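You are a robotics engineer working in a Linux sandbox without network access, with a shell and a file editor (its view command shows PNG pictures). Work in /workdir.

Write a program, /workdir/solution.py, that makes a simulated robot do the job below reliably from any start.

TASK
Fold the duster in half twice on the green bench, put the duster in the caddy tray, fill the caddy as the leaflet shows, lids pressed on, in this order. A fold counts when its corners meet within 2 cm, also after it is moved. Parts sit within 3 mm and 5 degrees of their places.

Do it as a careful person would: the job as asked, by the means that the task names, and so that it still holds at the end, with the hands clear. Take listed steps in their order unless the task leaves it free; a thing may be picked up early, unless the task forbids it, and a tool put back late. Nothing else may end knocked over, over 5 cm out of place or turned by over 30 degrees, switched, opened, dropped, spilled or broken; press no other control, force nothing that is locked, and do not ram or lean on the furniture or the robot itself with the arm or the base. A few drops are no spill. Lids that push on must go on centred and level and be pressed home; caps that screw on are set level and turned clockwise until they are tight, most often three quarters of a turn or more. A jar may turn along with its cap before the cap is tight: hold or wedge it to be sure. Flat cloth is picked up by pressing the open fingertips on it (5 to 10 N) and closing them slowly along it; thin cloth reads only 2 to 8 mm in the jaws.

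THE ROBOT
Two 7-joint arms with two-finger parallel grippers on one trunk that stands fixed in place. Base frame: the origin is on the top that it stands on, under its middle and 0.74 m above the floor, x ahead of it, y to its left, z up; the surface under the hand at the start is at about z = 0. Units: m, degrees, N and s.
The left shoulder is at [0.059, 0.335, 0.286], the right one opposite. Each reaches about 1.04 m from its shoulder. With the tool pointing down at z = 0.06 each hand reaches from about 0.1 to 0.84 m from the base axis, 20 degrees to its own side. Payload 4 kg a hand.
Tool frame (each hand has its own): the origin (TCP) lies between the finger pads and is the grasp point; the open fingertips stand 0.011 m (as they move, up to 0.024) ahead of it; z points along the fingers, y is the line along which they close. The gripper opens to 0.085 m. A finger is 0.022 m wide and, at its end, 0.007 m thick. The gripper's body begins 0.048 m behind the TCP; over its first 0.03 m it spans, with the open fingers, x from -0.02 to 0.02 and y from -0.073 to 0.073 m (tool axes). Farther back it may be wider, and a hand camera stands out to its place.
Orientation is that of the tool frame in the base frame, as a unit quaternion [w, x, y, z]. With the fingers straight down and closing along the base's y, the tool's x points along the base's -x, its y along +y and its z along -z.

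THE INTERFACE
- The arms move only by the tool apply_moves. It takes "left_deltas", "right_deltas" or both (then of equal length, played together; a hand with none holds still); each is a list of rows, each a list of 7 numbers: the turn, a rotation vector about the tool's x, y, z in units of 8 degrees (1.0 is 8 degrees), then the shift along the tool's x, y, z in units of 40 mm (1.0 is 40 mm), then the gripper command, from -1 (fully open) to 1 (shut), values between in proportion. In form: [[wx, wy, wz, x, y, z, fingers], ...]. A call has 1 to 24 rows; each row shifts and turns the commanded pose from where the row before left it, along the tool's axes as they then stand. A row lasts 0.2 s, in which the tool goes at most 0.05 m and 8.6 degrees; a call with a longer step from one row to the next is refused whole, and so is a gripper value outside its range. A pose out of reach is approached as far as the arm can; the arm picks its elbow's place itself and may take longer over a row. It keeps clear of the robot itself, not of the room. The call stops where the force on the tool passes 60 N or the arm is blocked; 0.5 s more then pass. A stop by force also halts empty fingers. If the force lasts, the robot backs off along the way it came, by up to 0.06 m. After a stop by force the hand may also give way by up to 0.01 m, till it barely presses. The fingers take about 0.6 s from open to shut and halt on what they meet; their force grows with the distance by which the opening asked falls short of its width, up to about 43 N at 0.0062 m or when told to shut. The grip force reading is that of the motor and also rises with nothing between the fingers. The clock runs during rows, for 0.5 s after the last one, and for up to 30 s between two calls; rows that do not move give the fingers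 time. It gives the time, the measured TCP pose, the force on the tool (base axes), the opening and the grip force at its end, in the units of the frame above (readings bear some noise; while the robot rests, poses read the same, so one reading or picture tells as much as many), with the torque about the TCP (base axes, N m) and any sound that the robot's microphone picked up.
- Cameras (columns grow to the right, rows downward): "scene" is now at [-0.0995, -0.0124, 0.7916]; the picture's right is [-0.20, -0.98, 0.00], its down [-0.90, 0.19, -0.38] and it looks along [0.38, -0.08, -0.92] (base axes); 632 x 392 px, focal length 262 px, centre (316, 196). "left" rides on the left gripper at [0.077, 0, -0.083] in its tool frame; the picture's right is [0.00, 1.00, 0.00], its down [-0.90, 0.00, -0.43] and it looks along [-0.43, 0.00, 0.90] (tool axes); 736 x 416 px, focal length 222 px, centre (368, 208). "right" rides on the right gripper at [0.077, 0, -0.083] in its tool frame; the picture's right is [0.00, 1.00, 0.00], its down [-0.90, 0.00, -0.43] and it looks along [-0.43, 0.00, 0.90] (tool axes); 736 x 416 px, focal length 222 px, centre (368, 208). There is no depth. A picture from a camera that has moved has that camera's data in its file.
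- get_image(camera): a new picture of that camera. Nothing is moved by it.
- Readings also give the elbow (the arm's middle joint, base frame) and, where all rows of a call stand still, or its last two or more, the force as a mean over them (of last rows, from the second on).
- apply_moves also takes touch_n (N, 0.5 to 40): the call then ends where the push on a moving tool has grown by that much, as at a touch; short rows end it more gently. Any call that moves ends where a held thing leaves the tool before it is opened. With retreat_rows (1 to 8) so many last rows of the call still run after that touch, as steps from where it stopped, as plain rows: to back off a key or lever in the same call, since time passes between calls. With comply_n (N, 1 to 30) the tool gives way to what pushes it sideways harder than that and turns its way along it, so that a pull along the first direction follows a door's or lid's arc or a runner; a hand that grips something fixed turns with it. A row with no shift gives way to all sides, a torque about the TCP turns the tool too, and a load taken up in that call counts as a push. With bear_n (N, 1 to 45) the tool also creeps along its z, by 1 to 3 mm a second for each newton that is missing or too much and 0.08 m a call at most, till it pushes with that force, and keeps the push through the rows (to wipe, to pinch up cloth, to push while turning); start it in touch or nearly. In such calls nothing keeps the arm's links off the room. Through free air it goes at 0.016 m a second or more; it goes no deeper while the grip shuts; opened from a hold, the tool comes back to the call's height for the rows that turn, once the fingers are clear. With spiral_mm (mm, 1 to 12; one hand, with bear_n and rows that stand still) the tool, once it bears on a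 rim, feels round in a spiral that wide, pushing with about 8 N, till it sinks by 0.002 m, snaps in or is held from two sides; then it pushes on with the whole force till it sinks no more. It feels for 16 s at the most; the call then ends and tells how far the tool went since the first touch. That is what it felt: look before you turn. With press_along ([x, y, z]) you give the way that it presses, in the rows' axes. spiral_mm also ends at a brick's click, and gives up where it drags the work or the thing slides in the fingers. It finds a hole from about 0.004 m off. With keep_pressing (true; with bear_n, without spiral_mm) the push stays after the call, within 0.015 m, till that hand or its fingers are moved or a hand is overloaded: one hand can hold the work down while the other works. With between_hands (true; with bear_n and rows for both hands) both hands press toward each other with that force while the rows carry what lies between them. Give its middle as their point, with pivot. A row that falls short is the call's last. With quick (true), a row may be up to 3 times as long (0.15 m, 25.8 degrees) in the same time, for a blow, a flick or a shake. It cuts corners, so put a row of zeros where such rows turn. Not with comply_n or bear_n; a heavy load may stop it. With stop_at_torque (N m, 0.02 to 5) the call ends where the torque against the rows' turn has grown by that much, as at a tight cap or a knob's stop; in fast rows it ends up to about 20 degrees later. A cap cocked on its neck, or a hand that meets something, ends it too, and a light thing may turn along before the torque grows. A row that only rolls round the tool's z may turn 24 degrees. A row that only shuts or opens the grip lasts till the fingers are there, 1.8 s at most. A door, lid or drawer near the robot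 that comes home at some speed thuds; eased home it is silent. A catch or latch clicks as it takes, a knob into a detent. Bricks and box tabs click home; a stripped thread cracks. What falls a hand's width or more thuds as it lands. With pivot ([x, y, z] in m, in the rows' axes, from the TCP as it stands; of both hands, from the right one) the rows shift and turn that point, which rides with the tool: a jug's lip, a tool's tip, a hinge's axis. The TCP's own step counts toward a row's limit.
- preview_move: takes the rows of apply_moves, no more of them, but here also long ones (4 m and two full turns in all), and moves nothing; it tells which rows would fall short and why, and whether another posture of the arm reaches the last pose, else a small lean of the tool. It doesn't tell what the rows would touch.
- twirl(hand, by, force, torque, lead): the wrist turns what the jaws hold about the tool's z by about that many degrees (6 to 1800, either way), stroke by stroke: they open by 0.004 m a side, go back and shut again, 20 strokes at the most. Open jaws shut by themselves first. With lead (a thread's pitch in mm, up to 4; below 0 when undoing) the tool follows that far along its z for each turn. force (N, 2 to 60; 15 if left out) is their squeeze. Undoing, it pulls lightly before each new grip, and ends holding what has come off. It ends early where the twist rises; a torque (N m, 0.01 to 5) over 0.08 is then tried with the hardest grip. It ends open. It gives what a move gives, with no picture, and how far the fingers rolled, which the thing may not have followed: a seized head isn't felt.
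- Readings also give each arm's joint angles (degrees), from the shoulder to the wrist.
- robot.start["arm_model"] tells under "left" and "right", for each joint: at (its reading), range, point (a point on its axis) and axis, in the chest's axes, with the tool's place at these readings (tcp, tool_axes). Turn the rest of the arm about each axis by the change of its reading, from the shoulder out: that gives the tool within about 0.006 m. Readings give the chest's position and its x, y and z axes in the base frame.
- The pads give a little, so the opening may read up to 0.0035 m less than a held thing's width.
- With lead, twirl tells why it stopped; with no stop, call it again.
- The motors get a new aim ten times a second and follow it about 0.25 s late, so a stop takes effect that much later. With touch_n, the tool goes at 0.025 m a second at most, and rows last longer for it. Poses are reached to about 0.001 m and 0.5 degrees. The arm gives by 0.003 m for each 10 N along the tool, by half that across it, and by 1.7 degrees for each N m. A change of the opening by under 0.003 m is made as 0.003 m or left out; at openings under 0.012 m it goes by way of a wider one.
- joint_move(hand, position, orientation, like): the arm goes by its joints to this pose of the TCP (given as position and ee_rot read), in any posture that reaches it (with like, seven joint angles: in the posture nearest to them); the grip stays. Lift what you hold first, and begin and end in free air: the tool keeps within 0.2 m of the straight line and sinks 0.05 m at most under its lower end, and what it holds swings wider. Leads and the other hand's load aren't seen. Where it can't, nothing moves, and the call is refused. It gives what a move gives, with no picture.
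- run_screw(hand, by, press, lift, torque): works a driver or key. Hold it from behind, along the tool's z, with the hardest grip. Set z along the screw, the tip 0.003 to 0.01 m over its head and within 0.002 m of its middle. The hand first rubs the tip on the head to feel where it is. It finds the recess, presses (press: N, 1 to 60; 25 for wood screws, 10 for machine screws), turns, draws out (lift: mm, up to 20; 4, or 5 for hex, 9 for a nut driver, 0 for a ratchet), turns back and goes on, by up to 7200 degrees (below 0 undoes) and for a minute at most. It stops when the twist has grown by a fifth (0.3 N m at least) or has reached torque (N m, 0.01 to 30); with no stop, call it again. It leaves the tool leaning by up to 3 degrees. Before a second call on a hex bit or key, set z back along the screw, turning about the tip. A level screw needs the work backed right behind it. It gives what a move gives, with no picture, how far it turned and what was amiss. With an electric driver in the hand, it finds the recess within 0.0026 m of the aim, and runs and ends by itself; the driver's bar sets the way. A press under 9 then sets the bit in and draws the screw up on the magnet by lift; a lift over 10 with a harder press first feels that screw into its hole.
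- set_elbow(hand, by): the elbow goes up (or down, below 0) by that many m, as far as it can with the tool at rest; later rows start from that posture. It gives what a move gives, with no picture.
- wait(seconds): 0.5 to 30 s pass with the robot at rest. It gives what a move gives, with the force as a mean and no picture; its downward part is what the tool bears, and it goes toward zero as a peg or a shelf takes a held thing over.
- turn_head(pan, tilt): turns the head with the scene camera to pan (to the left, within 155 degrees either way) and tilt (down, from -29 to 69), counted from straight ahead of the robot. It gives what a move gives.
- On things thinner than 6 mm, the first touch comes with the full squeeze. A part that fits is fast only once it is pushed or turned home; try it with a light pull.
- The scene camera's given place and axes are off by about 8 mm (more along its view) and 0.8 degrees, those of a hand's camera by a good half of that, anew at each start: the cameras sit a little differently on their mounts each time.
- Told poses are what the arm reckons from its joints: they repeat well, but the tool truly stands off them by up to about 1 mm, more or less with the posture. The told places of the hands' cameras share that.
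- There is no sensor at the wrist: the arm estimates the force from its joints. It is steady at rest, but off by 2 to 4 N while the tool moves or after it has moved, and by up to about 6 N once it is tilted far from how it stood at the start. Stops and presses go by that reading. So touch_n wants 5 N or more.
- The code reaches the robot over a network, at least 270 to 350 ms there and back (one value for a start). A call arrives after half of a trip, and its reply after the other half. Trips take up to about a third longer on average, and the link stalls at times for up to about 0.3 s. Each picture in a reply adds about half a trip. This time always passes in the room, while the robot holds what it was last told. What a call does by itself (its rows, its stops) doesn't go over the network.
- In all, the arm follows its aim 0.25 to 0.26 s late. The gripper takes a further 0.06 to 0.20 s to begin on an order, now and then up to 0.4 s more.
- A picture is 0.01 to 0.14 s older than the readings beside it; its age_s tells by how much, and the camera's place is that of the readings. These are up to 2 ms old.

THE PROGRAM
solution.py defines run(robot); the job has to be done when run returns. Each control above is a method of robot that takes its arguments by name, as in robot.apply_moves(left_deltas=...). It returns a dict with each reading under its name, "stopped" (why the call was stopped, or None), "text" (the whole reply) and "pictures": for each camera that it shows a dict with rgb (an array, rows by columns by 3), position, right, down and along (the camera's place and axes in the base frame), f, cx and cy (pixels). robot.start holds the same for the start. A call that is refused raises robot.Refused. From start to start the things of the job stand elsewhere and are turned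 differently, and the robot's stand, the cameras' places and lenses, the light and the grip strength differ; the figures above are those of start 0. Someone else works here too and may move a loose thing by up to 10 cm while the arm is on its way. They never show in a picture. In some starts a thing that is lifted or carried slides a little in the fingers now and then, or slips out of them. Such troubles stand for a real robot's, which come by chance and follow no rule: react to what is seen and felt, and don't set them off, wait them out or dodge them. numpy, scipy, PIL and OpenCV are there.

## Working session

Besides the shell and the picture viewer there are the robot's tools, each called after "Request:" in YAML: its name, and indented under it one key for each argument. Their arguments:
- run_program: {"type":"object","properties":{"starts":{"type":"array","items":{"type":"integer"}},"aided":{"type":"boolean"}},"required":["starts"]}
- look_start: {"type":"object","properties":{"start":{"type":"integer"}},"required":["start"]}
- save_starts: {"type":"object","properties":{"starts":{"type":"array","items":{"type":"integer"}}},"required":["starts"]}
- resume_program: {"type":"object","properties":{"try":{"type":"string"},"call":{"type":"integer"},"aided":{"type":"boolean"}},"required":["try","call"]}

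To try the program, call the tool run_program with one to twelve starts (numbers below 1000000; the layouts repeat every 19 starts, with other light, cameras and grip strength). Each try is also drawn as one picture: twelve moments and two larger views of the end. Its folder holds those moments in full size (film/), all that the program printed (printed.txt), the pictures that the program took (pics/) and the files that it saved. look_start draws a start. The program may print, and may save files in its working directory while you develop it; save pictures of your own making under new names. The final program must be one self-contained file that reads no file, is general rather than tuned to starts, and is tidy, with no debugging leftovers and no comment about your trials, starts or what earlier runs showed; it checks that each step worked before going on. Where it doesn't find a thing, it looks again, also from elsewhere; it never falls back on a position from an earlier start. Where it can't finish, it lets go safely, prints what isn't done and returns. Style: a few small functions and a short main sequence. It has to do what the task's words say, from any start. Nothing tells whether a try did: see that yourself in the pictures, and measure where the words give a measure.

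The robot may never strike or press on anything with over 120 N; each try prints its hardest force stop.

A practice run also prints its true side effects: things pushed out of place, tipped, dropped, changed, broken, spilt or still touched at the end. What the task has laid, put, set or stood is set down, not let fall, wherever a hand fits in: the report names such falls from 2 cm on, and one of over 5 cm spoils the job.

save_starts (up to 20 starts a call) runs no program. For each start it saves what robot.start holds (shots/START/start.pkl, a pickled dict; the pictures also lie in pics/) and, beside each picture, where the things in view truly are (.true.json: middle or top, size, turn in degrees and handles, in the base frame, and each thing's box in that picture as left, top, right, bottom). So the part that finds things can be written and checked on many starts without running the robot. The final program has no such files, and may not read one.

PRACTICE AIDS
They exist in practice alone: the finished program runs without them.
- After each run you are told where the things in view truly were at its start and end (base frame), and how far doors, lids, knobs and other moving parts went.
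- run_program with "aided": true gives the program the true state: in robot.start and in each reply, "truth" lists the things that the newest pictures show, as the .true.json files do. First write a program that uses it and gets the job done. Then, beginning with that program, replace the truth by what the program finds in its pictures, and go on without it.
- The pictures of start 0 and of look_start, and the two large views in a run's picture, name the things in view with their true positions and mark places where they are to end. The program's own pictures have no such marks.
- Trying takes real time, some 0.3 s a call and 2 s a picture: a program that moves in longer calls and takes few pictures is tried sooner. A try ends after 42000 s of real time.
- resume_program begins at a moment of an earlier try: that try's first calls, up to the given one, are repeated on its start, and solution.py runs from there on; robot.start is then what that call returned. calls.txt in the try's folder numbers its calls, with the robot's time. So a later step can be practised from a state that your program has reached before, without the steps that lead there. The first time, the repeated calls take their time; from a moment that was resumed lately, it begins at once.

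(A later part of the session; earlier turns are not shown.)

```bash
cd /workdir; cat > dev/t_f6.py <<'E'
# lateral and across offsets between the halves in first folds: pinched / hung / laid / view
import sys,re,glob,numpy as np; sys.path.insert(0,'/workdir/dev')
from rec import calls
def corners(c,n):
    for k in range(n,0,-1):
        t=[x for x in (c[k][2].get('truth') or []) if x['name']=='duster'] if c[k][0]=='get_image' else None
        if t: return np.array(t[0]['own_corners'])
def state(c,n):
    while 'left_position' not in c[n][2]: n-=1
    return c[n][2]
for run in sys.argv[1:]:
  for d in sorted(glob.glob(f'/workdir/runs/{run}_start*')):
    seg=re.split(r'VIEW ',open(d+'/log.txt').read()); c=None
    for a,b in zip(seg[1:],seg[2:]):
        if ' L 2 ' in b.split('\n')[0] and ' L None' in a.split('\n')[0] and ' laid ' in a and ' pinched ' in a:
            c=c or calls(d); N=[int(a.split()[0])]+[int(re.search(t+r' (\d+)',a)[1]) for t in('pinched','hung','laid')]+[int(b.split()[0])]
            def frame(n):
                s=state(c,n); L,R=np.array(s['left_position']),np.array(s['right_position']); l=(L-R)*[1,1,0]; l/=np.linalg.norm(l); return (L+R)/2,l,np.cross(l,[0,0,1])
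            m,l,u=frame(N[1]); C=corners(c,N[0]); o=np.argsort(C@u); near,far=(p[np.argsort(-C[p]@l)] for p in(o[:2],o[2:])); out=[]
            for n,k in zip(N,[1,1,2,3,3]):
                m,l,u=frame(N[k]); C=corners(c,n); out.append(str(np.round((C[far]-C[near])@l*1000).astype(int).tolist()))
            print(d.split('/')[-1].replace('_start',':'),*out,'across',np.round((C[far]-C[near])@-u*1000).astype(int))
E
python3 dev/t_f6.py 030 033 035 | head -32
```

```text
030:57 [33, 9] [24, 9] [5, 7] [5, 6] [5, 6] across [-1 -1]
030:59 [23, -1] [20, 1] [5, 6] [4, 5] [4, 5] across [ 2 -2]
030:60 [43, -3] [43, -1] [6, 2] [3, 2] [3, 2] across [-3 -1]
030:63 [15, 0] [7, -1] [7, 3] [2, 4] [2, 4] across [-1 -1]
030:64 [14, 5] [15, 10] [4, 4] [4, 5] [4, 5] across [-2 -1]
030:64 [10, -3] [1, -4] [-6, -4] [-6, -8] [-6, -8] across [-2 -1]
030:65 [11, 19] [10, 13] [5, 3] [4, 2] [4, 2] across [-3 -2]
030:65 [24, -17] [21, -10] [-13, -8] [-5, -7] [-5, -8] across [ 4 -4]
030:73 [-13, 14] [-9, 8] [-2, 6] [0, 3] [0, 2] across [-1 -2]
030:75 [-12, 22] [-8, 22] [2, 3] [6, 3] [6, 3] across [-6 -3]
033:130 [14, 3] [10, 3] [6, 7] [6, 8] [6, 8] across [0 1]
033:145 [-2, 8] [-4, 7] [6, 1] [-2, -6] [-2, -6] across [  1 -33]
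033:149 [13, 4] [14, 5] [10, 10] [8, 8] [8, 8] across [-7 -3]
033:151 [4, 8] [10, 8] [15, 11] [8, 6] [7, 8] across [-3  4]
033:183 [-26, 0] [-30, 0] [-4, -6] [-6, -5] [-5, -4] across [-8 -8]
033:183 [-8, 0] [-8, 0] [7, 3] [1, -1] [2, -1] across [-2 -1]
033:77 [16, 0] [9, 1] [3, 5] [3, 4] [3, 4] across [ 1 -1]
033:80 [14, -1] [13, 0] [2, 6] [2, 1] [3, 1] across [1 0]
033:81 [15, 0] [17, 1] [6, 6] [6, 4] [5, 5] across [ 1 -1]
035:190 [9, 0] [6, 1] [3, 6] [4, 6] [4, 6] across [-3  0]
035:191 [9, -6] [10, -5] [1, 3] [3, 1] [3, 1] across [-3  2]
035:194 [0, 7] [2, 8] [7, 6] [6, 3] [6, 3] across [-1  0]
035:195 [7, 4] [6, 1] [6, 5] [6, 4] [6, 4] across [4 1]
035:196 [23, -4] [23, -3] [2, 2] [3, 0] [3, 0] across [-1 -1]
035:197 [-7, 14] [-4, 13] [1, 3] [2, 4] [2, 4] across [ 1 -6]
035:198 [20, -3] [21, -2] [6, 6] [5, 4] [5, 4] across [-5 -1]
035:200 [14, 7] [9, 6] [-1, 3] [5, 4] [5, 4] across [-2 -4]
035:201 [12, -11] [10, -2] [9, 6] [8, 6] [8, 6] across [-2 13]
035:203 [1, 7] [2, 7] [1, 3] [1, 1] [1, 2] across [ 0 -2]
```

```bash
cd /workdir; cat src/70_fill.py; grep -h "final" runs/029_*/log.txt | sed -E 's/^\[ *[0-9]+\] *//' | cut -c1-130 | head -20
```

```text
# ---------------------------------------------------------------- filling the caddy

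# Places to look from: x and y from the caddy's middle, height, yaw and lean.
SURVEY = {"right": [(0, -0.08, 0.17, 0, -10), (-0.11, -0.25, 0.2, 0, -12), (-0.05, -0.34, 0.18, -90, -15),
                    (-0.10, 0.02, 0.17, -90, -15), (-0.08, -0.10, 0.18, -180, 0)],
          "left": [(-0.07, 0.15, 0.17, 180, -15), (-0.05, 0.08, 0.17, 270, -15)]}
CLOSE = (10, 7, 5, 3, 3, 2, 2)


def view(rig, hand, place):
    rig.travel(hand, pose(rig.room.board[:3, 3] + place[:3], downward(*place[3:])))
    return look(rig, hand)


def survey(rig, parts, pictures=None):
    """Find these parts anew."""
    rig.jaws({HAND: FULL_OPEN})
    pictures = pictures or [view(rig, HAND, place) for place in SURVEY[HAND]]
    track_caddy(rig, pictures, 0.005, (12, 9, 6, 4, 3, 2, 2))
    find_parts(rig, parts, pictures)
    for part in parts:
        if part.frame is not None and not part.seated(rig.room.caddy) and (rest := settled(rig, part, part.frame)) is not None:
            part.frame = rest
    log('  survey', rig.robot.n, [p.name for p in parts if p.frame is None])


def look_at(rig, part, spreads):
    """Fit a part's pose again to a close picture."""
    frame, quality = refine(part, part.frame, [look(rig, HAND)], spreads, CLOSE)
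    note(rig, 'look', part, frame, quality, part.frame)
    if quality < 0.2:
        raise Trouble(f"the {part.name} is not where it should be")
    part.frame = frame


def take(rig, move):
    """From just above the part, look closely, close in and grip it."""
    part = move.part
    flat = settled(rig, part, part.frame) is not None
    look_at(rig, part, (0.004, 0.004, 1e-5, 1e-5, 1e-5, 0.1) if flat else (0.002, 0.002, 0.0005, 0.02, 0.02, 0.03))
    pick = part.frame @ move.grip
    rig.glide({HAND: [move.backed(pick, 0.8)]}, 0.08)
    if rig.glide({HAND: [pick]}, 0.025, touch_n=7) and norm(rig.tool(HAND)[:3, 3] - pick[:3, 3]) > 0.003:
        raise Trouble(f"the fingers met something beside the {part.name}")
    rig.jaws({HAND: move.width - 0.008}, 6)
    log('  gripped', round(rig.width(HAND) - move.width, 4), rig.state['right_gripper_force'])
    if abs(rig.width(HAND) - move.width + 0.001) > 0.004:
        raise Trouble(f"the {part.name} is not in the fingers")
    grip = inv(part.frame) @ rig.tool(HAND)
    move.grip = shifted(grip, -grip[:3, 1] * (grip[:3, 1] @ grip[:3, 3]))


def check_grip(rig, move):
    """See how the part sits in the fingers, for it may have slid, and where the caddy is."""
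    part, picture = move.part, look(rig, HAND)
    held = inv(move.grip)

    def moved(values):
        return about(part.middle(held), nudge(values)) @ held

    values, borne = fit_edges([(part.shape, picture)], lambda v: [rig.tool(HAND) @ moved(v)],
                              (0.003, 0.0003, 0.003, 0.003, 0.08, 0.003), CLOSE)
    log('  inhand', rig.robot.n, (values[:3] * 1000).round(1), np.degrees(values[4]).round(1), borne.round())
    note(rig, 'held', part, rig.tool(HAND) @ moved(values), 0, rig.tool(HAND) @ held)
    move.grip, part.frame = inv(moved(values)), rig.tool(HAND) @ moved(values)
    if move.homeward:
        before = rig.room.caddy
        if not track_caddy(rig, [picture]):
            raise Trouble("the caddy is not where it was")
        move.goal = rig.room.caddy @ inv(before) @ move.goal


def put(rig, move):
    """Lower the part onto its goal, feeling for the pocket if it lands on the rim, and let go."""
    place = move.goal @ move.grip
    rig.settle(HAND, shifted(place, 0.016 * Z), 0.0003)
    touched = rig.glide({HAND: [shifted(place, -0.005 * Z)]}, 0.012, touch_n=6)
    log('  touched', touched, ((rig.tool(HAND) - place)[:3, 3] * 1000).round(1), rig.force(HAND))
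    if move.homeward and rig.tool(HAND)[2, 3] - place[2, 3] > 0.005:
        rig.play({HAND: [[0] * 6 + [rig.command(HAND)]] * 4}, bear_n=10, spiral_mm=4, press_along=(-rig.tool(HAND)[2, :3]).tolist())
        log('  SPIRAL', ((rig.tool(HAND) - place)[:3, 3] * 1000).round(1), rig.force(HAND))
    rig.jaws({HAND: move.opening}, 4)
    rig.glide({HAND: [move.backed(rig.tool(HAND))]}, 0.08)
    move.part.frame = move.goal


def press_lid(rig, part):
    """Push a lid with the shut fingertips on its middle, harder and harder until it snaps on."""
    top = pose(apply(part.frame, Z * part.height) + Z * fingertip(0), downward(bearing(-rig.tool(HAND)[:3, 0])))
    rig.jaws({HAND: 0})
    rig.travel(HAND, shifted(top, 0.02 * Z), top, ignore=rig.parts)
    rig.glide({HAND: [shifted(top, -0.004 * Z)]}, 0.012, touch_n=6)
    for force in (20, 30, 38, 45):
        rig.play({HAND: [[0] * 6 + [1]] * 8}, bear_n=force)
        log('  lid press', force, ((rig.tool(HAND) - top)[:3, 3] * 1000).round(1), rig.force(HAND))
        if "snap" in rig.heard:
            break
    rig.glide({HAND: [shifted(top, 0.03 * Z)]}, 0.05)
    if "snap" not in rig.heard:
        raise Trouble(f"the {part.name} has not snapped on")


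def move_part(rig, part):
    """Make one move with a part: into its place, or into a better pose for that."""
    move, way = plan_move(rig, part)
    log(part.name, 'call', rig.robot.n, 't', rig.robot.t, 'home', move.homeward, 'tilt', round(angle_between(part.frame[:3, 2], Z)), 'pitch', [round(angle_between((f @ move.grip)[:3, 2], -Z)) for f in (part.frame, move.goal)], 'swings', len(way[1]))
    rig.jaws({HAND: move.opening})
    rig.go(HAND, way)
    take(rig, move)
    try:
        rig.glide({HAND: carry_path(rig, move, rig.tool(HAND))}, 0.12)
        check_grip(rig, move)
    except Trouble:
        if rig.width(HAND) > move.width - 0.005:
            rig.glide({HAND: [shifted(rig.tool(HAND), -0.15 * Z)]}, 0.025, touch_n=6)
        raise
    put(rig, move)
    look_at(rig, part, (0.002, 0.002, 0.002, 0.05, 0.05, 0.05))
    if not move.homeward:
        part.frame = settled(rig, part, part.frame)
    elif part.seated(rig.room.caddy):
        part.frame = move.goal
    else:
        raise Trouble(f"the {part.name} does not sit in its place")


def let_go(rig, hand):
    """Open the fingers a little and lift the hand clear."""
    with suppress(Trouble):
        rig.jaws({hand: min(rig.width(hand) + 0.016, FULL_OPEN)}, 3)
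    with suppress(Trouble):
        rig.glide({hand: [raised(rig.tool(hand), min(rig.tool(hand)[2, 3] + 0.07, 0.16))]}, 0.08)


def fit_part(rig, part):
    """Get a part into its place, and a lid pressed on."""
    rig.heard.clear()
    for _ in range(12):
        try:
            if part.frame is None:
                survey(rig, rig.parts[rig.parts.index(part):])
            elif not part.seated(rig.room.caddy):
                move_part(rig, part)
            else:
                return press_lid(rig, part) if part.name.endswith("lid") else None
        except Trouble as trouble:
            log('TROUBLE', trouble)
            print(f"{part.name}: {trouble}; trying again")
            part.frame = None
            let_go(rig, HAND)
    raise Trouble(f"the {part.name} is not in its place")
final black lid 457 q 0.51 d [0.5, 0.2, 2.4] ang 1.4 true-est [0.8, -0.3, -2.3] tilt 0
final brown lid 457 q 0.51 d [-0.2, 0.7, 1.9] ang 1.0 true-est [1.6, 0.2, -1.8] tilt 0
final oil bottle 457 q 0.34 d [-0.1, 0.7, 0.7] ang 1.7 true-est [0.5, 0.2, -0.7] tilt 0
final cleaner bottle 457 q 0.32 d [1.3, 0.3, -1.2] ang 0.8 true-est [-0.9, 0.5, 1.2] tilt 0
final cream bottle 457 q 0.26 d [-0.0, 0.2, 1.8] ang 0.5 true-est [1.3, -0.3, -1.8] tilt 0
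final brush 457 q 0.51 d [0.0, 1.1, 1.3] ang 2.0 true-est [0.4, 1.0, -0.5] tilt 0
final knob 457 q 0.47 d [0.0, 0.8, 1.5] ang 1.5 true-est [1.2, 0.2, -1.5] tilt 0
final black lid 357 q 0.63 d [0.7, 0.3, 0.7] ang 0.7 true-est [-0.8, -0.2, -0.6] tilt 0
final brown lid 357 q 0.66 d [-0.5, 0.5, 1.1] ang 0.4 true-est [-0.4, -0.4, -1.0] tilt 0
final oil bottle 357 q 0.37 d [-0.3, -0.1, 2.4] ang 3.2 true-est [-0.6, -0.9, -2.4] tilt 0
final cleaner bottle 357 q 0.39 d [0.4, -0.8, 0.8] ang 2.7 true-est [-1.5, -0.2, -0.8] tilt 0
final cream bottle 357 q 0.19 d [1.7, 0.7, 3.9] ang 1.7 true-est [-1.9, -1.7, -3.9] tilt 0
final brush 357 q 0.55 d [0.3, 0.2, 0.7] ang 0.9 true-est [-0.3, 0.1, 0.1] tilt 0
final knob 357 q 0.46 d [-0.7, -0.4, 1.2] ang 1.9 true-est [-0.5, 0.7, -1.2] tilt 0
final black lid 445 q 0.61 d [-0.6, 1.2, 1.2] ang 1.2 true-est [0.6, -0.1, -1.1] tilt 0
final brown lid 445 q 0.65 d [-0.3, 0.6, 1.2] ang 0.9 true-est [0.3, 0.5, -1.1] tilt 0
final oil bottle 445 q 0.47 d [0.3, -0.4, 0.4] ang 1.7 true-est [-0.4, 0.4, -0.4] tilt 0
final cleaner bottle 445 q 0.4 d [-0.2, 0.1, 1.6] ang 2.0 true-est [1.2, -0.0, -1.6] tilt 0
final cream bottle 445 q 0.35 d [-0.4, -0.3, 0.7] ang 0.1 true-est [0.4, 0.4, -0.7] tilt 0
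final brush 445 q 0.54 d [0.2, -0.8, 1.5] ang 2.6 true-est [-0.2, 0.8, -0.7] tilt 0
```

```bash
cd /workdir; cat src/55_parts.py src/60_plan.py
```

```text
# ---------------------------------------------------------------- the parts, and finding them

ALL_ROUND = range(0, 360, 15)


@dataclass(eq=False)
class Part:
    """A part with its frame in the middle of its foot, z up when it stands as in the leaflet."""
    name: str
    shape: Shape
    colour: str                 # the colour that gives it away
    home: np.ndarray            # its place on the caddy
    holds: list                 # where the fingers may take it: height, width and turns about its axis
    lying: float = 90           # its tilt when it lies on its side
    frame: np.ndarray = None    # where it was last seen

    @property
    def height(self):
        return self.shape.solids[0].heights[-1]

    @property
    def size(self):
        return np.ptp(self.shape.hull, axis=0).max()

    @property
    def round(self):
        return not self.shape.solids[0].core.any()

    def middle(self, frame):
        return apply(frame, Z * self.height / 2)

    def seated(self, caddy):
        """Whether it was last seen in its place."""
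        return (self.frame is not None and angle_between(self.frame[:3, 2], Z) < 7
                and norm(self.middle(self.frame) - self.middle(caddy @ self.home)) < 0.0045)


def tin(colour, y):
    profile = [(0, 0, METAL), (25, 0, METAL), (25, 27, METAL), (23.4, 27, colour), (0, 27)]
    return Part(colour + " tin", Shape(Solid(profile)), colour, pose((0.003, y, 0.018)), [(0.021, 0.05, ALL_ROUND)])


def lid(colour, y):
    profile = [(0, 0, colour), (27.5, 0, colour), (27.5, 7.9, colour), (27.2, 8.5, colour), (21.1, 9.4, GOLD), (19.4, 9.5, colour), (0, 9.8)]
    return Part(colour + " lid", Shape(Solid(profile)), colour, pose((0.003, y, 0.037)),
                [(0.006, 0.055, ALL_ROUND), (0.0075, 0.055, ALL_ROUND)])


def bottle(name, colour, y):
    profile = [(0, 0, colour), (15, 0, colour), (15, 18, colour + " or cream"), (15, 43, colour), (15, 56, colour),
               (8.5, 65, "black"), (9, 65.5, "black"), (9, 82, "black"), (0, 82)]
    return Part(name + " bottle", Shape(Solid(profile)), colour, pose((0.070, y, 0.018)), [(0.044, 0.03, ALL_ROUND)])


def leaflet_parts():
    """The parts in the order of the leaflet's steps, with the places that it shows."""
    knob = [(0, 0, "black"), (15, 0, "black"), (15, 9.5, "red"), (15, 14, "red"), (8, 19, "red"), (8, 27, "red"),
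            (11.4, 37, "red"), (10.5, 42, "red"), (7, 46, "red"), (0, 46)]
    brush = [(0, 0, "black"), (3.5, 0, "black"), (3, 17, "brown"), (5, 17.1, "brown"), (5, 29.3, "brown"),
             (4, 30.5, "brown"), (0, 30.5)]
    return [tin("black", -0.142), tin("brown", -0.064), lid("black", -0.142), lid("brown", -0.064),
            bottle("oil", "amber", -0.055), bottle("cleaner", "blue", -0.103), bottle("cream", "cream", -0.151),
            Part("brush", Shape(Solid(brush, core=(34.2, 8.5))), "brown", pose((-0.066, -0.078, 0.018), turn(Z, 90)),
                 [(0.023, 0.028, (0, 180)), (0.023, 0.08, (90, 270))], 87),
            Part("knob", Shape(Solid(knob)), "red", pose((-0.066, -0.152, 0.018)),
                 [(0.036, 0.0228, ALL_ROUND), (0.009, 0.03, ALL_ROUND)], 97)]


def ground(rig, points):
    """Height of what a loose thing would rest on below these points."""
    heights = np.zeros(points.shape[:-1])
    for solids, frame in (([BOARD], rig.room.board), (BODY, rig.room.caddy)):
        local = apply(inv(frame), points)
        for solid in solids:
            over = (np.abs(local[..., :2] - solid.at[:2]) < solid.core).all(axis=-1)
            heights[over] = min(solid.heights[-1], 0.028)
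    return heights


def rested(rig, part, middles, turns):
    """Poses with these turns that touch the ground below these middles."""
    frames = np.tile(np.eye(4), (len(middles), 1, 1))
    frames[:, :3, :3] = turns.as_matrix()
    frames[:, :3, 3] = middles - frames[:, :3, 2] * part.height / 2
    points = apply(frames, part.shape.hull[::3])
    frames[:, 2, 3] += (ground(rig, points) - points[..., 2]).max(axis=1)
    return frames


def settled(rig, part, frame):
    """The pose in which the part truly rests, if this one is close to it; else None."""
    tilt = angle_between(frame[:3, 2], Z)
    rest = min((0, part.lying, 180), key=lambda rest: abs(rest - tilt))
    exact = about(part.middle(frame), pose((0, 0, 0), turn(np.cross(Z, frame[:3, 2]) + 1e-9, rest - tilt))) @ frame
    drop = apply(exact, part.shape.hull)[:, 2].min() - ground(rig, part.middle(frame)[None])[0]
    return shifted(exact, -drop * Z) if abs(rest - tilt) < 7 and abs(drop) < 0.005 else None


def guesses(rig, part, pictures, spot):
    """The two ways to rest near a spot that suit the pictures' colours best."""
    rng, count, best = np.random.default_rng(0), 400, []
    for tilts in ((0, 0, 20), (90, 90, 90, 75, 105, 180)):
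        angles = np.c_[rng.uniform(0, 360, count), rng.choice(tilts, count), rng.choice([0, 180] if tilts[0] else range(0, 360, 30), count)]
        frames = rested(rig, part, spot + rng.normal(0, 0.011, (count, 3)), Rotation.from_euler("ZXZ", angles, degrees=True))
        for shift, twist in ((0.005, 0.2), (0.003, 0.13), (0.002, 0.08), (0.001, 0.04), (0, 0)):
            top = frames[np.argsort(-likeness(part.shape, frames, pictures))[:10 if shift > 0.002 else 3]]
            frames = top.repeat(90 // len(top), axis=0)
            frames = np.r_[top, rested(rig, part, frames[:, :3, 3] + frames[:, :3, 2] * part.height / 2 + rng.normal(0, shift, (90, 3)),
                                       Rotation.from_rotvec(rng.normal(0, twist, (90, 3))) * Rotation.from_matrix(frames[:, :3, :3]))]
        best.append(top[0])
    return best


def refine(part, frame, pictures, spreads=(0.005,) * 3 + (0.2,) * 3, reaches=(5, 4, 3, 3, 2, 2)):
    """Fit a pose to the edges in the pictures. Also gives how well edges and colours then agree, 1 at best."""
    def moved(values):
        return about(part.middle(frame), nudge(values)) @ frame

    values, borne = fit_edges([(part.shape, p) for p in pictures], lambda v: [moved(v)] * len(pictures), spreads, reaches)
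    colours = (likeness(part.shape, moved(values)[None], pictures)[0] + 1) / 2
    odds = 0.7 if moved(values)[2, 2] < -0.5 else 1    # a bare underside has few edges to get wrong
    return moved(values), odds * colours * borne[:, 0].sum() / (borne[:, 1].sum() + 10)


def spots_of(rig, colour, pictures):
    """Places over the bench that look this colour from all sides."""
    grid = np.stack(np.meshgrid(np.arange(0.06, 0.76, 0.007), np.arange(-0.57, 0.62, 0.007) + rig.room.board[1, 3], (0.015, 0.025, 0.04)), -1)
    grid = grid.reshape(-1, 3)
    grid = grid[rig.room.distance(grid) > 0.002]
    cells = [p.cells(p.project(grid)) for p in pictures]
    seen = np.array([p.free[c] for p, c in zip(pictures, cells)])
    votes = (seen * [cv2.blur(p.chance(colour), (5, 5))[c] for p, c in zip(pictures, cells)]).sum(axis=0) / (seen.sum(axis=0) + 0.7)
    spots = []
    while len(spots) < 9 and votes.max() > 0.22:
        near = (norm((grid - grid[votes.argmax()])[:, :2]) < 0.025) & (votes > 0.7 * votes.max())
        spots.append(grid[near].mean(axis=0))
        votes[norm((grid - spots[-1])[:, :2]) < 0.035] = 0
    return spots


def find_parts(rig, parts, pictures):
    """Set the frames of the parts that the pictures show, and forget those of the rest. The first may be at home."""
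    spots = {colour: spots_of(rig, colour, pictures) for colour in {part.colour for part in parts}}
    found = [(parts[0], *refine(parts[0], rig.room.caddy @ parts[0].home, pictures, (0.002,) * 3 + (0.05,) * 3))]
    home = found[0][1]
    for part in parts:
        part.frame = None
        frames = np.array([frame for spot in spots[part.colour] for frame in guesses(rig, part, pictures, spot)]).reshape(-1, 4, 4)
        found += [(part, *refine(part, frame, pictures)) for frame in frames[likeness(part.shape, frames, pictures) > -0.25]]
    for part, frame, quality in sorted(found, key=lambda f: -f[2]):
        taken = [other.middle(other.frame) for other in rig.parts if other.frame is not None and frame is not home]
        if part.frame is None and quality > 0.25 and all(norm(part.middle(frame) - middle) > 0.027 for middle in taken):
            part.frame = frame
    return found


# ---------------------------------------------------------------- planning how to move a part

HAND = "right"
REACHES_IN = (0.011, 0), (0.007, 0), (0.004, 0), (0.002, 0.005)    # how far the pads go past a hold, and aside of it


@dataclass
class Move:
    """How a part is to be held, as the tool's pose in its frame, and where it is to go."""
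    part: Part
    grip: np.ndarray
    width: float
    goal: np.ndarray = None
    homeward: bool = False

    @property
    def opening(self):
        return min(self.width + 0.016, FULL_OPEN)

    def backed(self, tool, share=1.0):
        """The pose from which the hand closes in on this one, just clear of the part."""
        return shifted(tool, -share * (0.03 + self.part.height / 2) * unit(tool[..., :3, 2] - Z))


def fitness(rig, move, tools):
    """Cost of gripping or letting go at these tool poses; infinite where the arm has no room or reach."""
    cost = (angle_between(tools[:, :3, 2], -Z) / 35) ** 2 + 6 * np.abs(tools[:, 2, 1])
    cost[tools[:, 2, 2] > -0.4] = np.inf
    for back, jaws in ((0, move.width), (0, move.opening), (0.4, move.opening), (1, move.opening)):
        live = np.nonzero(np.isfinite(cost))[0]
        joints = rig.arms[HAND].elbow_up(move.backed(tools[live], back))
        centres, radii = arm_balls(joints, move.backed(tools[live], back), hand_balls(jaws))
        span, room = norm(joints[:, 2] - joints[:, 0]), rig.gaps(centres, radii, [move.part])
        aside = rig.gaps(centres + 0.012 * Z, radii, [move.part])
        fine = (span > 0.256) & (span < 0.7) & (room > 0.0008) & (rig.own_gaps(centres, radii) > 0.012)
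        cost[live] += np.where(fine, np.exp(-np.abs(aside) / 0.005) + np.exp(-np.abs(room) / 0.001) + 0.3 * np.exp((0.256 - span) / 0.015), np.inf)
    return cost


def picks_of(rig, part):
    """Ways to take a part where it lies: cost, move and the grip's turn about the part's axis, the cheapest first."""
    picks = []
    for rank, (height, width, spins) in enumerate(part.holds):
        for pitch, (depth, aside) in itertools.product((0, 15, 22, *range(30, 140, 15)), REACHES_IN):
            for lean in {pitch, -pitch}:
                axes = downward(0, lean)
                grip = pose(Z * height - axes @ (np.sign(lean) * aside, 0, fingertip(width) - depth), axes)
                grips = np.array([spun(spin) @ grip for spin in spins])
                if (part.frame @ grips)[:, 2, 2].min() < -0.4:
                    costs = 2 * rank + 0.008 / depth + fitness(rig, Move(part, grip, width), part.frame @ grips)
                    picks += [(costs[i], Move(part, grips[i], width), spins[i]) for i in np.argsort(costs)[:4] if costs[i] < np.inf]
    return sorted(picks, key=lambda pick: pick[0])


def free_spots(rig, part):
    """Level places, clear of other things and handy for the arm, nearest to the part first."""
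    spots = apply(rig.room.board, [(x, y, 0) for x in np.arange(-0.2, 0.2, 0.02) for y in np.arange(-0.5, 0.5, 0.02)])
    spots[:, 2] = ground(rig, spots)
    around = spots[:, None] + [(part.size / 2 + 0.012) * heading(a) for a in range(0, 360, 30)]
    reach = norm((spots - rig.arms[HAND].points[1])[:, :2])
    fine = (ground(rig, around) == spots[:, 2:]).all(axis=1) & (spots[:, 2] < 0.02) & (reach > 0.29) & (reach < 0.62)
    fine &= rig.room.distance(spots + 0.12 * Z) > 0.075
    for other in rig.parts:
        if other is not part and other.frame is not None:
            fine &= norm((spots - other.middle(other.frame))[:, :2]) > (part.size + other.size) / 2 + 0.015
    spots, chosen = spots[fine], []
    for spot in spots[np.argsort(norm(spots - part.frame[:3, 3]))]:
        if len(chosen) < 5 and all(norm(spot - other) > 0.09 for other in chosen):
            chosen.append(spot)
    return chosen


def goals_of(rig, part, spin, tilt, spot):
    """Poses for a part gripped with this turn: at home, or else resting on a spot, tipped about the line of the jaws."""
    if spot is None:
        return np.array([rig.room.caddy @ part.home @ spun(yaw) for yaw in range(0, 360, 30 if part.round else 180)])
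    turns = Rotation.from_euler("ZYZ", [(yaw, t, -spin) for yaw in range(0, 360, 30) for t in {tilt, -tilt}], degrees=True)
    return rested(rig, part, np.tile(spot, (len(turns), 1)), turns)


def moves_to(rig, part, picks, tilt, spot):
    """Moves to such goals that have room at both ends, the cheapest first."""
    moves = []
    for cost, move, spin in picks:
        if len(moves) > (200 if tilt else 60) or angle_between(move.grip[:3, 2], -Z) > 66 + tilt:
            continue
        goals, pick = goals_of(rig, part, spin, tilt, spot), part.frame @ move.grip
        turning = turned_by(inv(pick) @ goals @ move.grip) + turned_by(inv(rig.tool(HAND)) @ pick) / 2
        costs = cost + turning / 120 + fitness(rig, move, goals @ move.grip)
        moves += [(costs[i], replace(move, goal=goals[i], homeward=spot is None))
                  for i in np.argsort(costs)[:12 if tilt else 2] if costs[i] < np.inf]
    return [move for _, move in sorted(moves, key=lambda m: m[0])]


def options(rig, part, lay=True):
    """Moves home, then moves that stand the part up, then moves that lay it so that it can be stood up next."""
    if part.round and abs(part.frame[2, 2]) < 0.999:
        part.frame = part.frame @ spun(bearing(part.frame[2, :2]))
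    frame, picks, spots = part.frame, picks_of(rig, part), free_spots(rig, part)
    for spot in [None] * bool(frame[2, 2] > 0.9999) + spots:
        yield from moves_to(rig, part, picks, 0, spot)[:8]
    for spot in spots if lay and frame[2, 2] < 0.7 else []:
        moves = moves_to(rig, part, picks, 70 if part.height < 0.02 else part.lying, spot)
        for i, move in enumerate(moves):
            if all(angle_between(move.goal[:3, 2], other.goal[:3, 2]) > 40 for other in moves[:i]):
                part.frame = move.goal
                onward = next(options(rig, part, lay=False), None)
                part.frame = frame
                if onward:
                    yield move


def carry_path(rig, move, pick):
    """Tool poses from the pick to just over the goal, as low as the hand and its load allow."""
    start, end = shifted(pick, 0.015 * Z), shifted(move.goal @ move.grip, (0.025 if move.homeward else 0.015) * Z)
    load = apply(inv(move.grip), move.part.shape.hull[::3])
    balls = np.vstack([hand_balls(move.width), np.c_[load, np.zeros(len(load))]])
    for top in np.arange(0.03, 0.25, 0.015):
        path = [raised(start, top), raised(end, top)]
        rows = spaced([np.array(path)], 0.05, 25, ease=False)[0]
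        if rig.gaps(apply(rows, balls[:, :3]), balls[:, 3], [move.part]).min() > 0.011:
            break
    return [*path, end]


def plan_move(rig, part):
    """The best move that the arm can play from end to end, and the way to its start."""
    for move in itertools.islice(options(rig, part), 40):
        pick, place = part.frame @ move.grip, move.goal @ move.grip
        path = [move.backed(pick), pick, *carry_path(rig, move, pick), place, move.backed(place)]
        rig.opening[HAND] = move.opening
        if len(rig.traces(HAND, rough_rows(path)[0], [part])[0]) and (way := rig.way(HAND, path, [part])):
            return move, way
    raise Trouble(f"no way to take the {part.name}")
```

```bash
cd /workdir; python3 - <<'E'
import sys; sys.path.insert(0,'dev')
from ed import sub
sub('90_main','''    pictures = [view(rig, HAND, place) for place in SURVEY[HAND]]
    track_caddy(rig, pictures)
    for part in rig.parts[2:]:
        frame, quality = refine(part, rig.room.caddy @ part.home, pictures, (0.002,) * 3 + (0.05,) * 3)
        note(rig, 'final ' + part.name, part, frame, quality, rig.room.caddy @ part.home)
''','''    let_go(rig, HAND)
    xnote(rig)
''')
sub('80_cloth_see','''        if self.waviness < 0.012 and self.hem_depth() < 0.016:
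            for layers, sizes in ((2, (1, 1, 2, 2)), (4, (1, 1, 1, 1))):
                if np.abs(np.sort(self.size) - np.multiply(sizes, SIDE / 2) - 0.003).max() < 0.014:
                    return layers
''','''        for layers, sizes, short in ((2, (1, 1, 2, 2), 0.021), (4, (1, 1, 1, 1), 0.016)):
            if (self.waviness < 0.012 and self.hem_depth() < short
                    and np.abs(np.sort(self.size) - np.multiply(sizes, SIDE / 2) - 0.003).max() < 0.014):
                return layers
''')
E
python3 - <<'E'
import sys; sys.path.insert(0,'/workdir/dev')
from rec import calls
c=calls('/workdir/runs/029_start38')
for x in c[::-1]:
    if x[0]=='get_image':
        for t in x[2]['truth']: print({k:v for k,v in t.items() if k not in('box','boxes')})
        break
E
```

```text
{'name': 'duster', 'centre': [0.423, -0.021, 0.021], 'corners': [[0.343, -0.091, 0.021], [0.484, -0.104, 0.031], [0.506, 0.038, 0.03], [0.358, 0.057, 0.021]], 'top_z': 0.036, 'own_corners': [[0.363, 0.056, 0.025], [0.369, 0.059, 0.019], [0.358, 0.057, 0.021], [0.358, 0.056, 0.023]], 'lies_open': 0.27}
{'name': 'green bench', 'top': [0.375, -0.085, 0.0], 'size': [1.21, 0.83], 'yaw': 90.0}
{'name': 'caddy tray', 'top': [0.415, -0.028, 0.018], 'size': [0.19, 0.184], 'yaw': 90.0}
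{'name': 'small oil bottle', 'centre': [0.485, -0.161, 0.059], 'size': [0.03, 0.03, 0.082], 'yaw': -141.0, 'tilt': 0, 'foot_top_z': [0.018, 0.1]}
{'name': 'small cleaner bottle', 'centre': [0.485, -0.209, 0.059], 'size': [0.03, 0.03, 0.082], 'yaw': -151.0, 'tilt': 0, 'foot_top_z': [0.018, 0.1]}
{'name': 'small cream bottle', 'centre': [0.486, -0.258, 0.059], 'size': [0.03, 0.03, 0.082], 'yaw': 156.0, 'tilt': 0, 'foot_top_z': [0.018, 0.1]}
{'name': 'polish tin', 'centre': [0.419, -0.17, 0.032], 'size': [0.05, 0.05, 0.027], 'yaw': -146.0, 'tilt': 0, 'foot_top_z': [0.018, 0.045]}
{'name': 'polish tin', 'centre': [0.419, -0.249, 0.032], 'size': [0.05, 0.05, 0.027], 'yaw': 85.0, 'tilt': 0, 'foot_top_z': [0.018, 0.045]}
{'name': 'shine brush', 'centre': [0.349, -0.183, 0.034], 'size': [0.08, 0.028, 0.031], 'yaw': 90.0, 'tilt': 0, 'foot_top_z': [0.018, 0.049]}
{'name': 'polish knob', 'centre': [0.35, -0.258, 0.041], 'size': [0.03, 0.03, 0.046], 'yaw': 81.0, 'tilt': 0, 'foot_top_z': [0.018, 0.064]}
{'name': 'polish lid', 'centre': [0.419, -0.17, 0.042], 'size': [0.055, 0.055, 0.01], 'yaw': 30.0, 'tilt': 0, 'foot_top_z': [0.038, 0.047]}
{'name': 'polish lid', 'centre': [0.419, -0.249, 0.042], 'size': [0.055, 0.055, 0.01], 'yaw': -8.0, 'tilt': 0, 'foot_top_z': [0.038, 0.047]}
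{'name': 'caddy board', 'centre': [0.365, -0.155, 0.006], 'size': [0.47, 0.32, 0.012], 'yaw': -90.0, 'tilt': 0, 'foot_top_z': [0.0, 0.012]}
{'name': 'care caddy', 'centre': [0.415, -0.107, 0.026], 'size': [0.36, 0.196, 0.028], 'yaw': -90.0, 'tilt': 0, 'foot_top_z': [0.012, 0.04]}
{'name': 'leather coin purse', 'centre': [0.405, 0.596, 0.008], 'size': [0.092, 0.056, 0.016], 'yaw': -4.0, 'tilt': 0, 'foot_top_z': [0.0, 0.016]}
{'name': 'balm tin', 'centre': [0.275, 0.596, 0.008], 'size': [0.051, 0.051, 0.016], 'yaw': -85.0, 'tilt': 0, 'foot_top_z': [0.0, 0.016]}
```

```bash
cd /workdir; cat >> dev/notes.py <<'E'
def xnote(rig):
    if not rig.robot.truth: return log('DONE',round(rig.robot.t))
    rig.robot.get_image(camera='scene'); T=rig.robot.truth; c=np.array([t for t in T if t['name']=='care caddy'][0]['centre']); out=[]
    for p in rig.parts:
        g=level(c)+p.middle(p.home); t=truth_of(rig,p,g); out.append(f"{norm(g-t['centre'])*1000:.0f}/{t['tilt']}" if t else '?')
    C,t=tc(rig); log('DONE',round(rig.robot.t),*out,*(['gap',mm(norm(C[:,None]-C).max()),mm(np.subtract(t['centre'],c))] if t else []))
E
python3 - <<'E'
import sys; sys.path.insert(0,'/workdir/dev')
from ed import sub
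sub('/workdir/dev/seq.py',"""        elif l.startswith('drag')""","""        elif l.startswith('DONE'): out.append(l)
        elif l.startswith('drag')""")
E
dev/build.sh dev/notes.py; dev/dry.sh "3" "16" | cut -c1-400
```

```text
3 [ 0.36 -0.16] | hang H[40] 37s | near S-[40,40] 47s | far S+[40,40] 48s | f1far S-[40,40] 47s | f1 44s | r2 S-[40,40] 53s | f2 65s | r4 s8-[40,40] 64s | h4 H[40] 42s | stow 36s | tray H[40] 57s | kite s11-[40,40] 60s
16 [ 0.42 -0.11] | hang H[40] 36s | near S-[40,40] 46s | far S+[40,40] 50s | f1far S-[40,40] 47s | f1 43s | r2 S-[40,40] 50s | f2 61s | r4 na na s9-[40,40] 64s | h4 H[40] 42s | stow 38s | tray H[40] 39s | kite s11-[40,40] 55s
```

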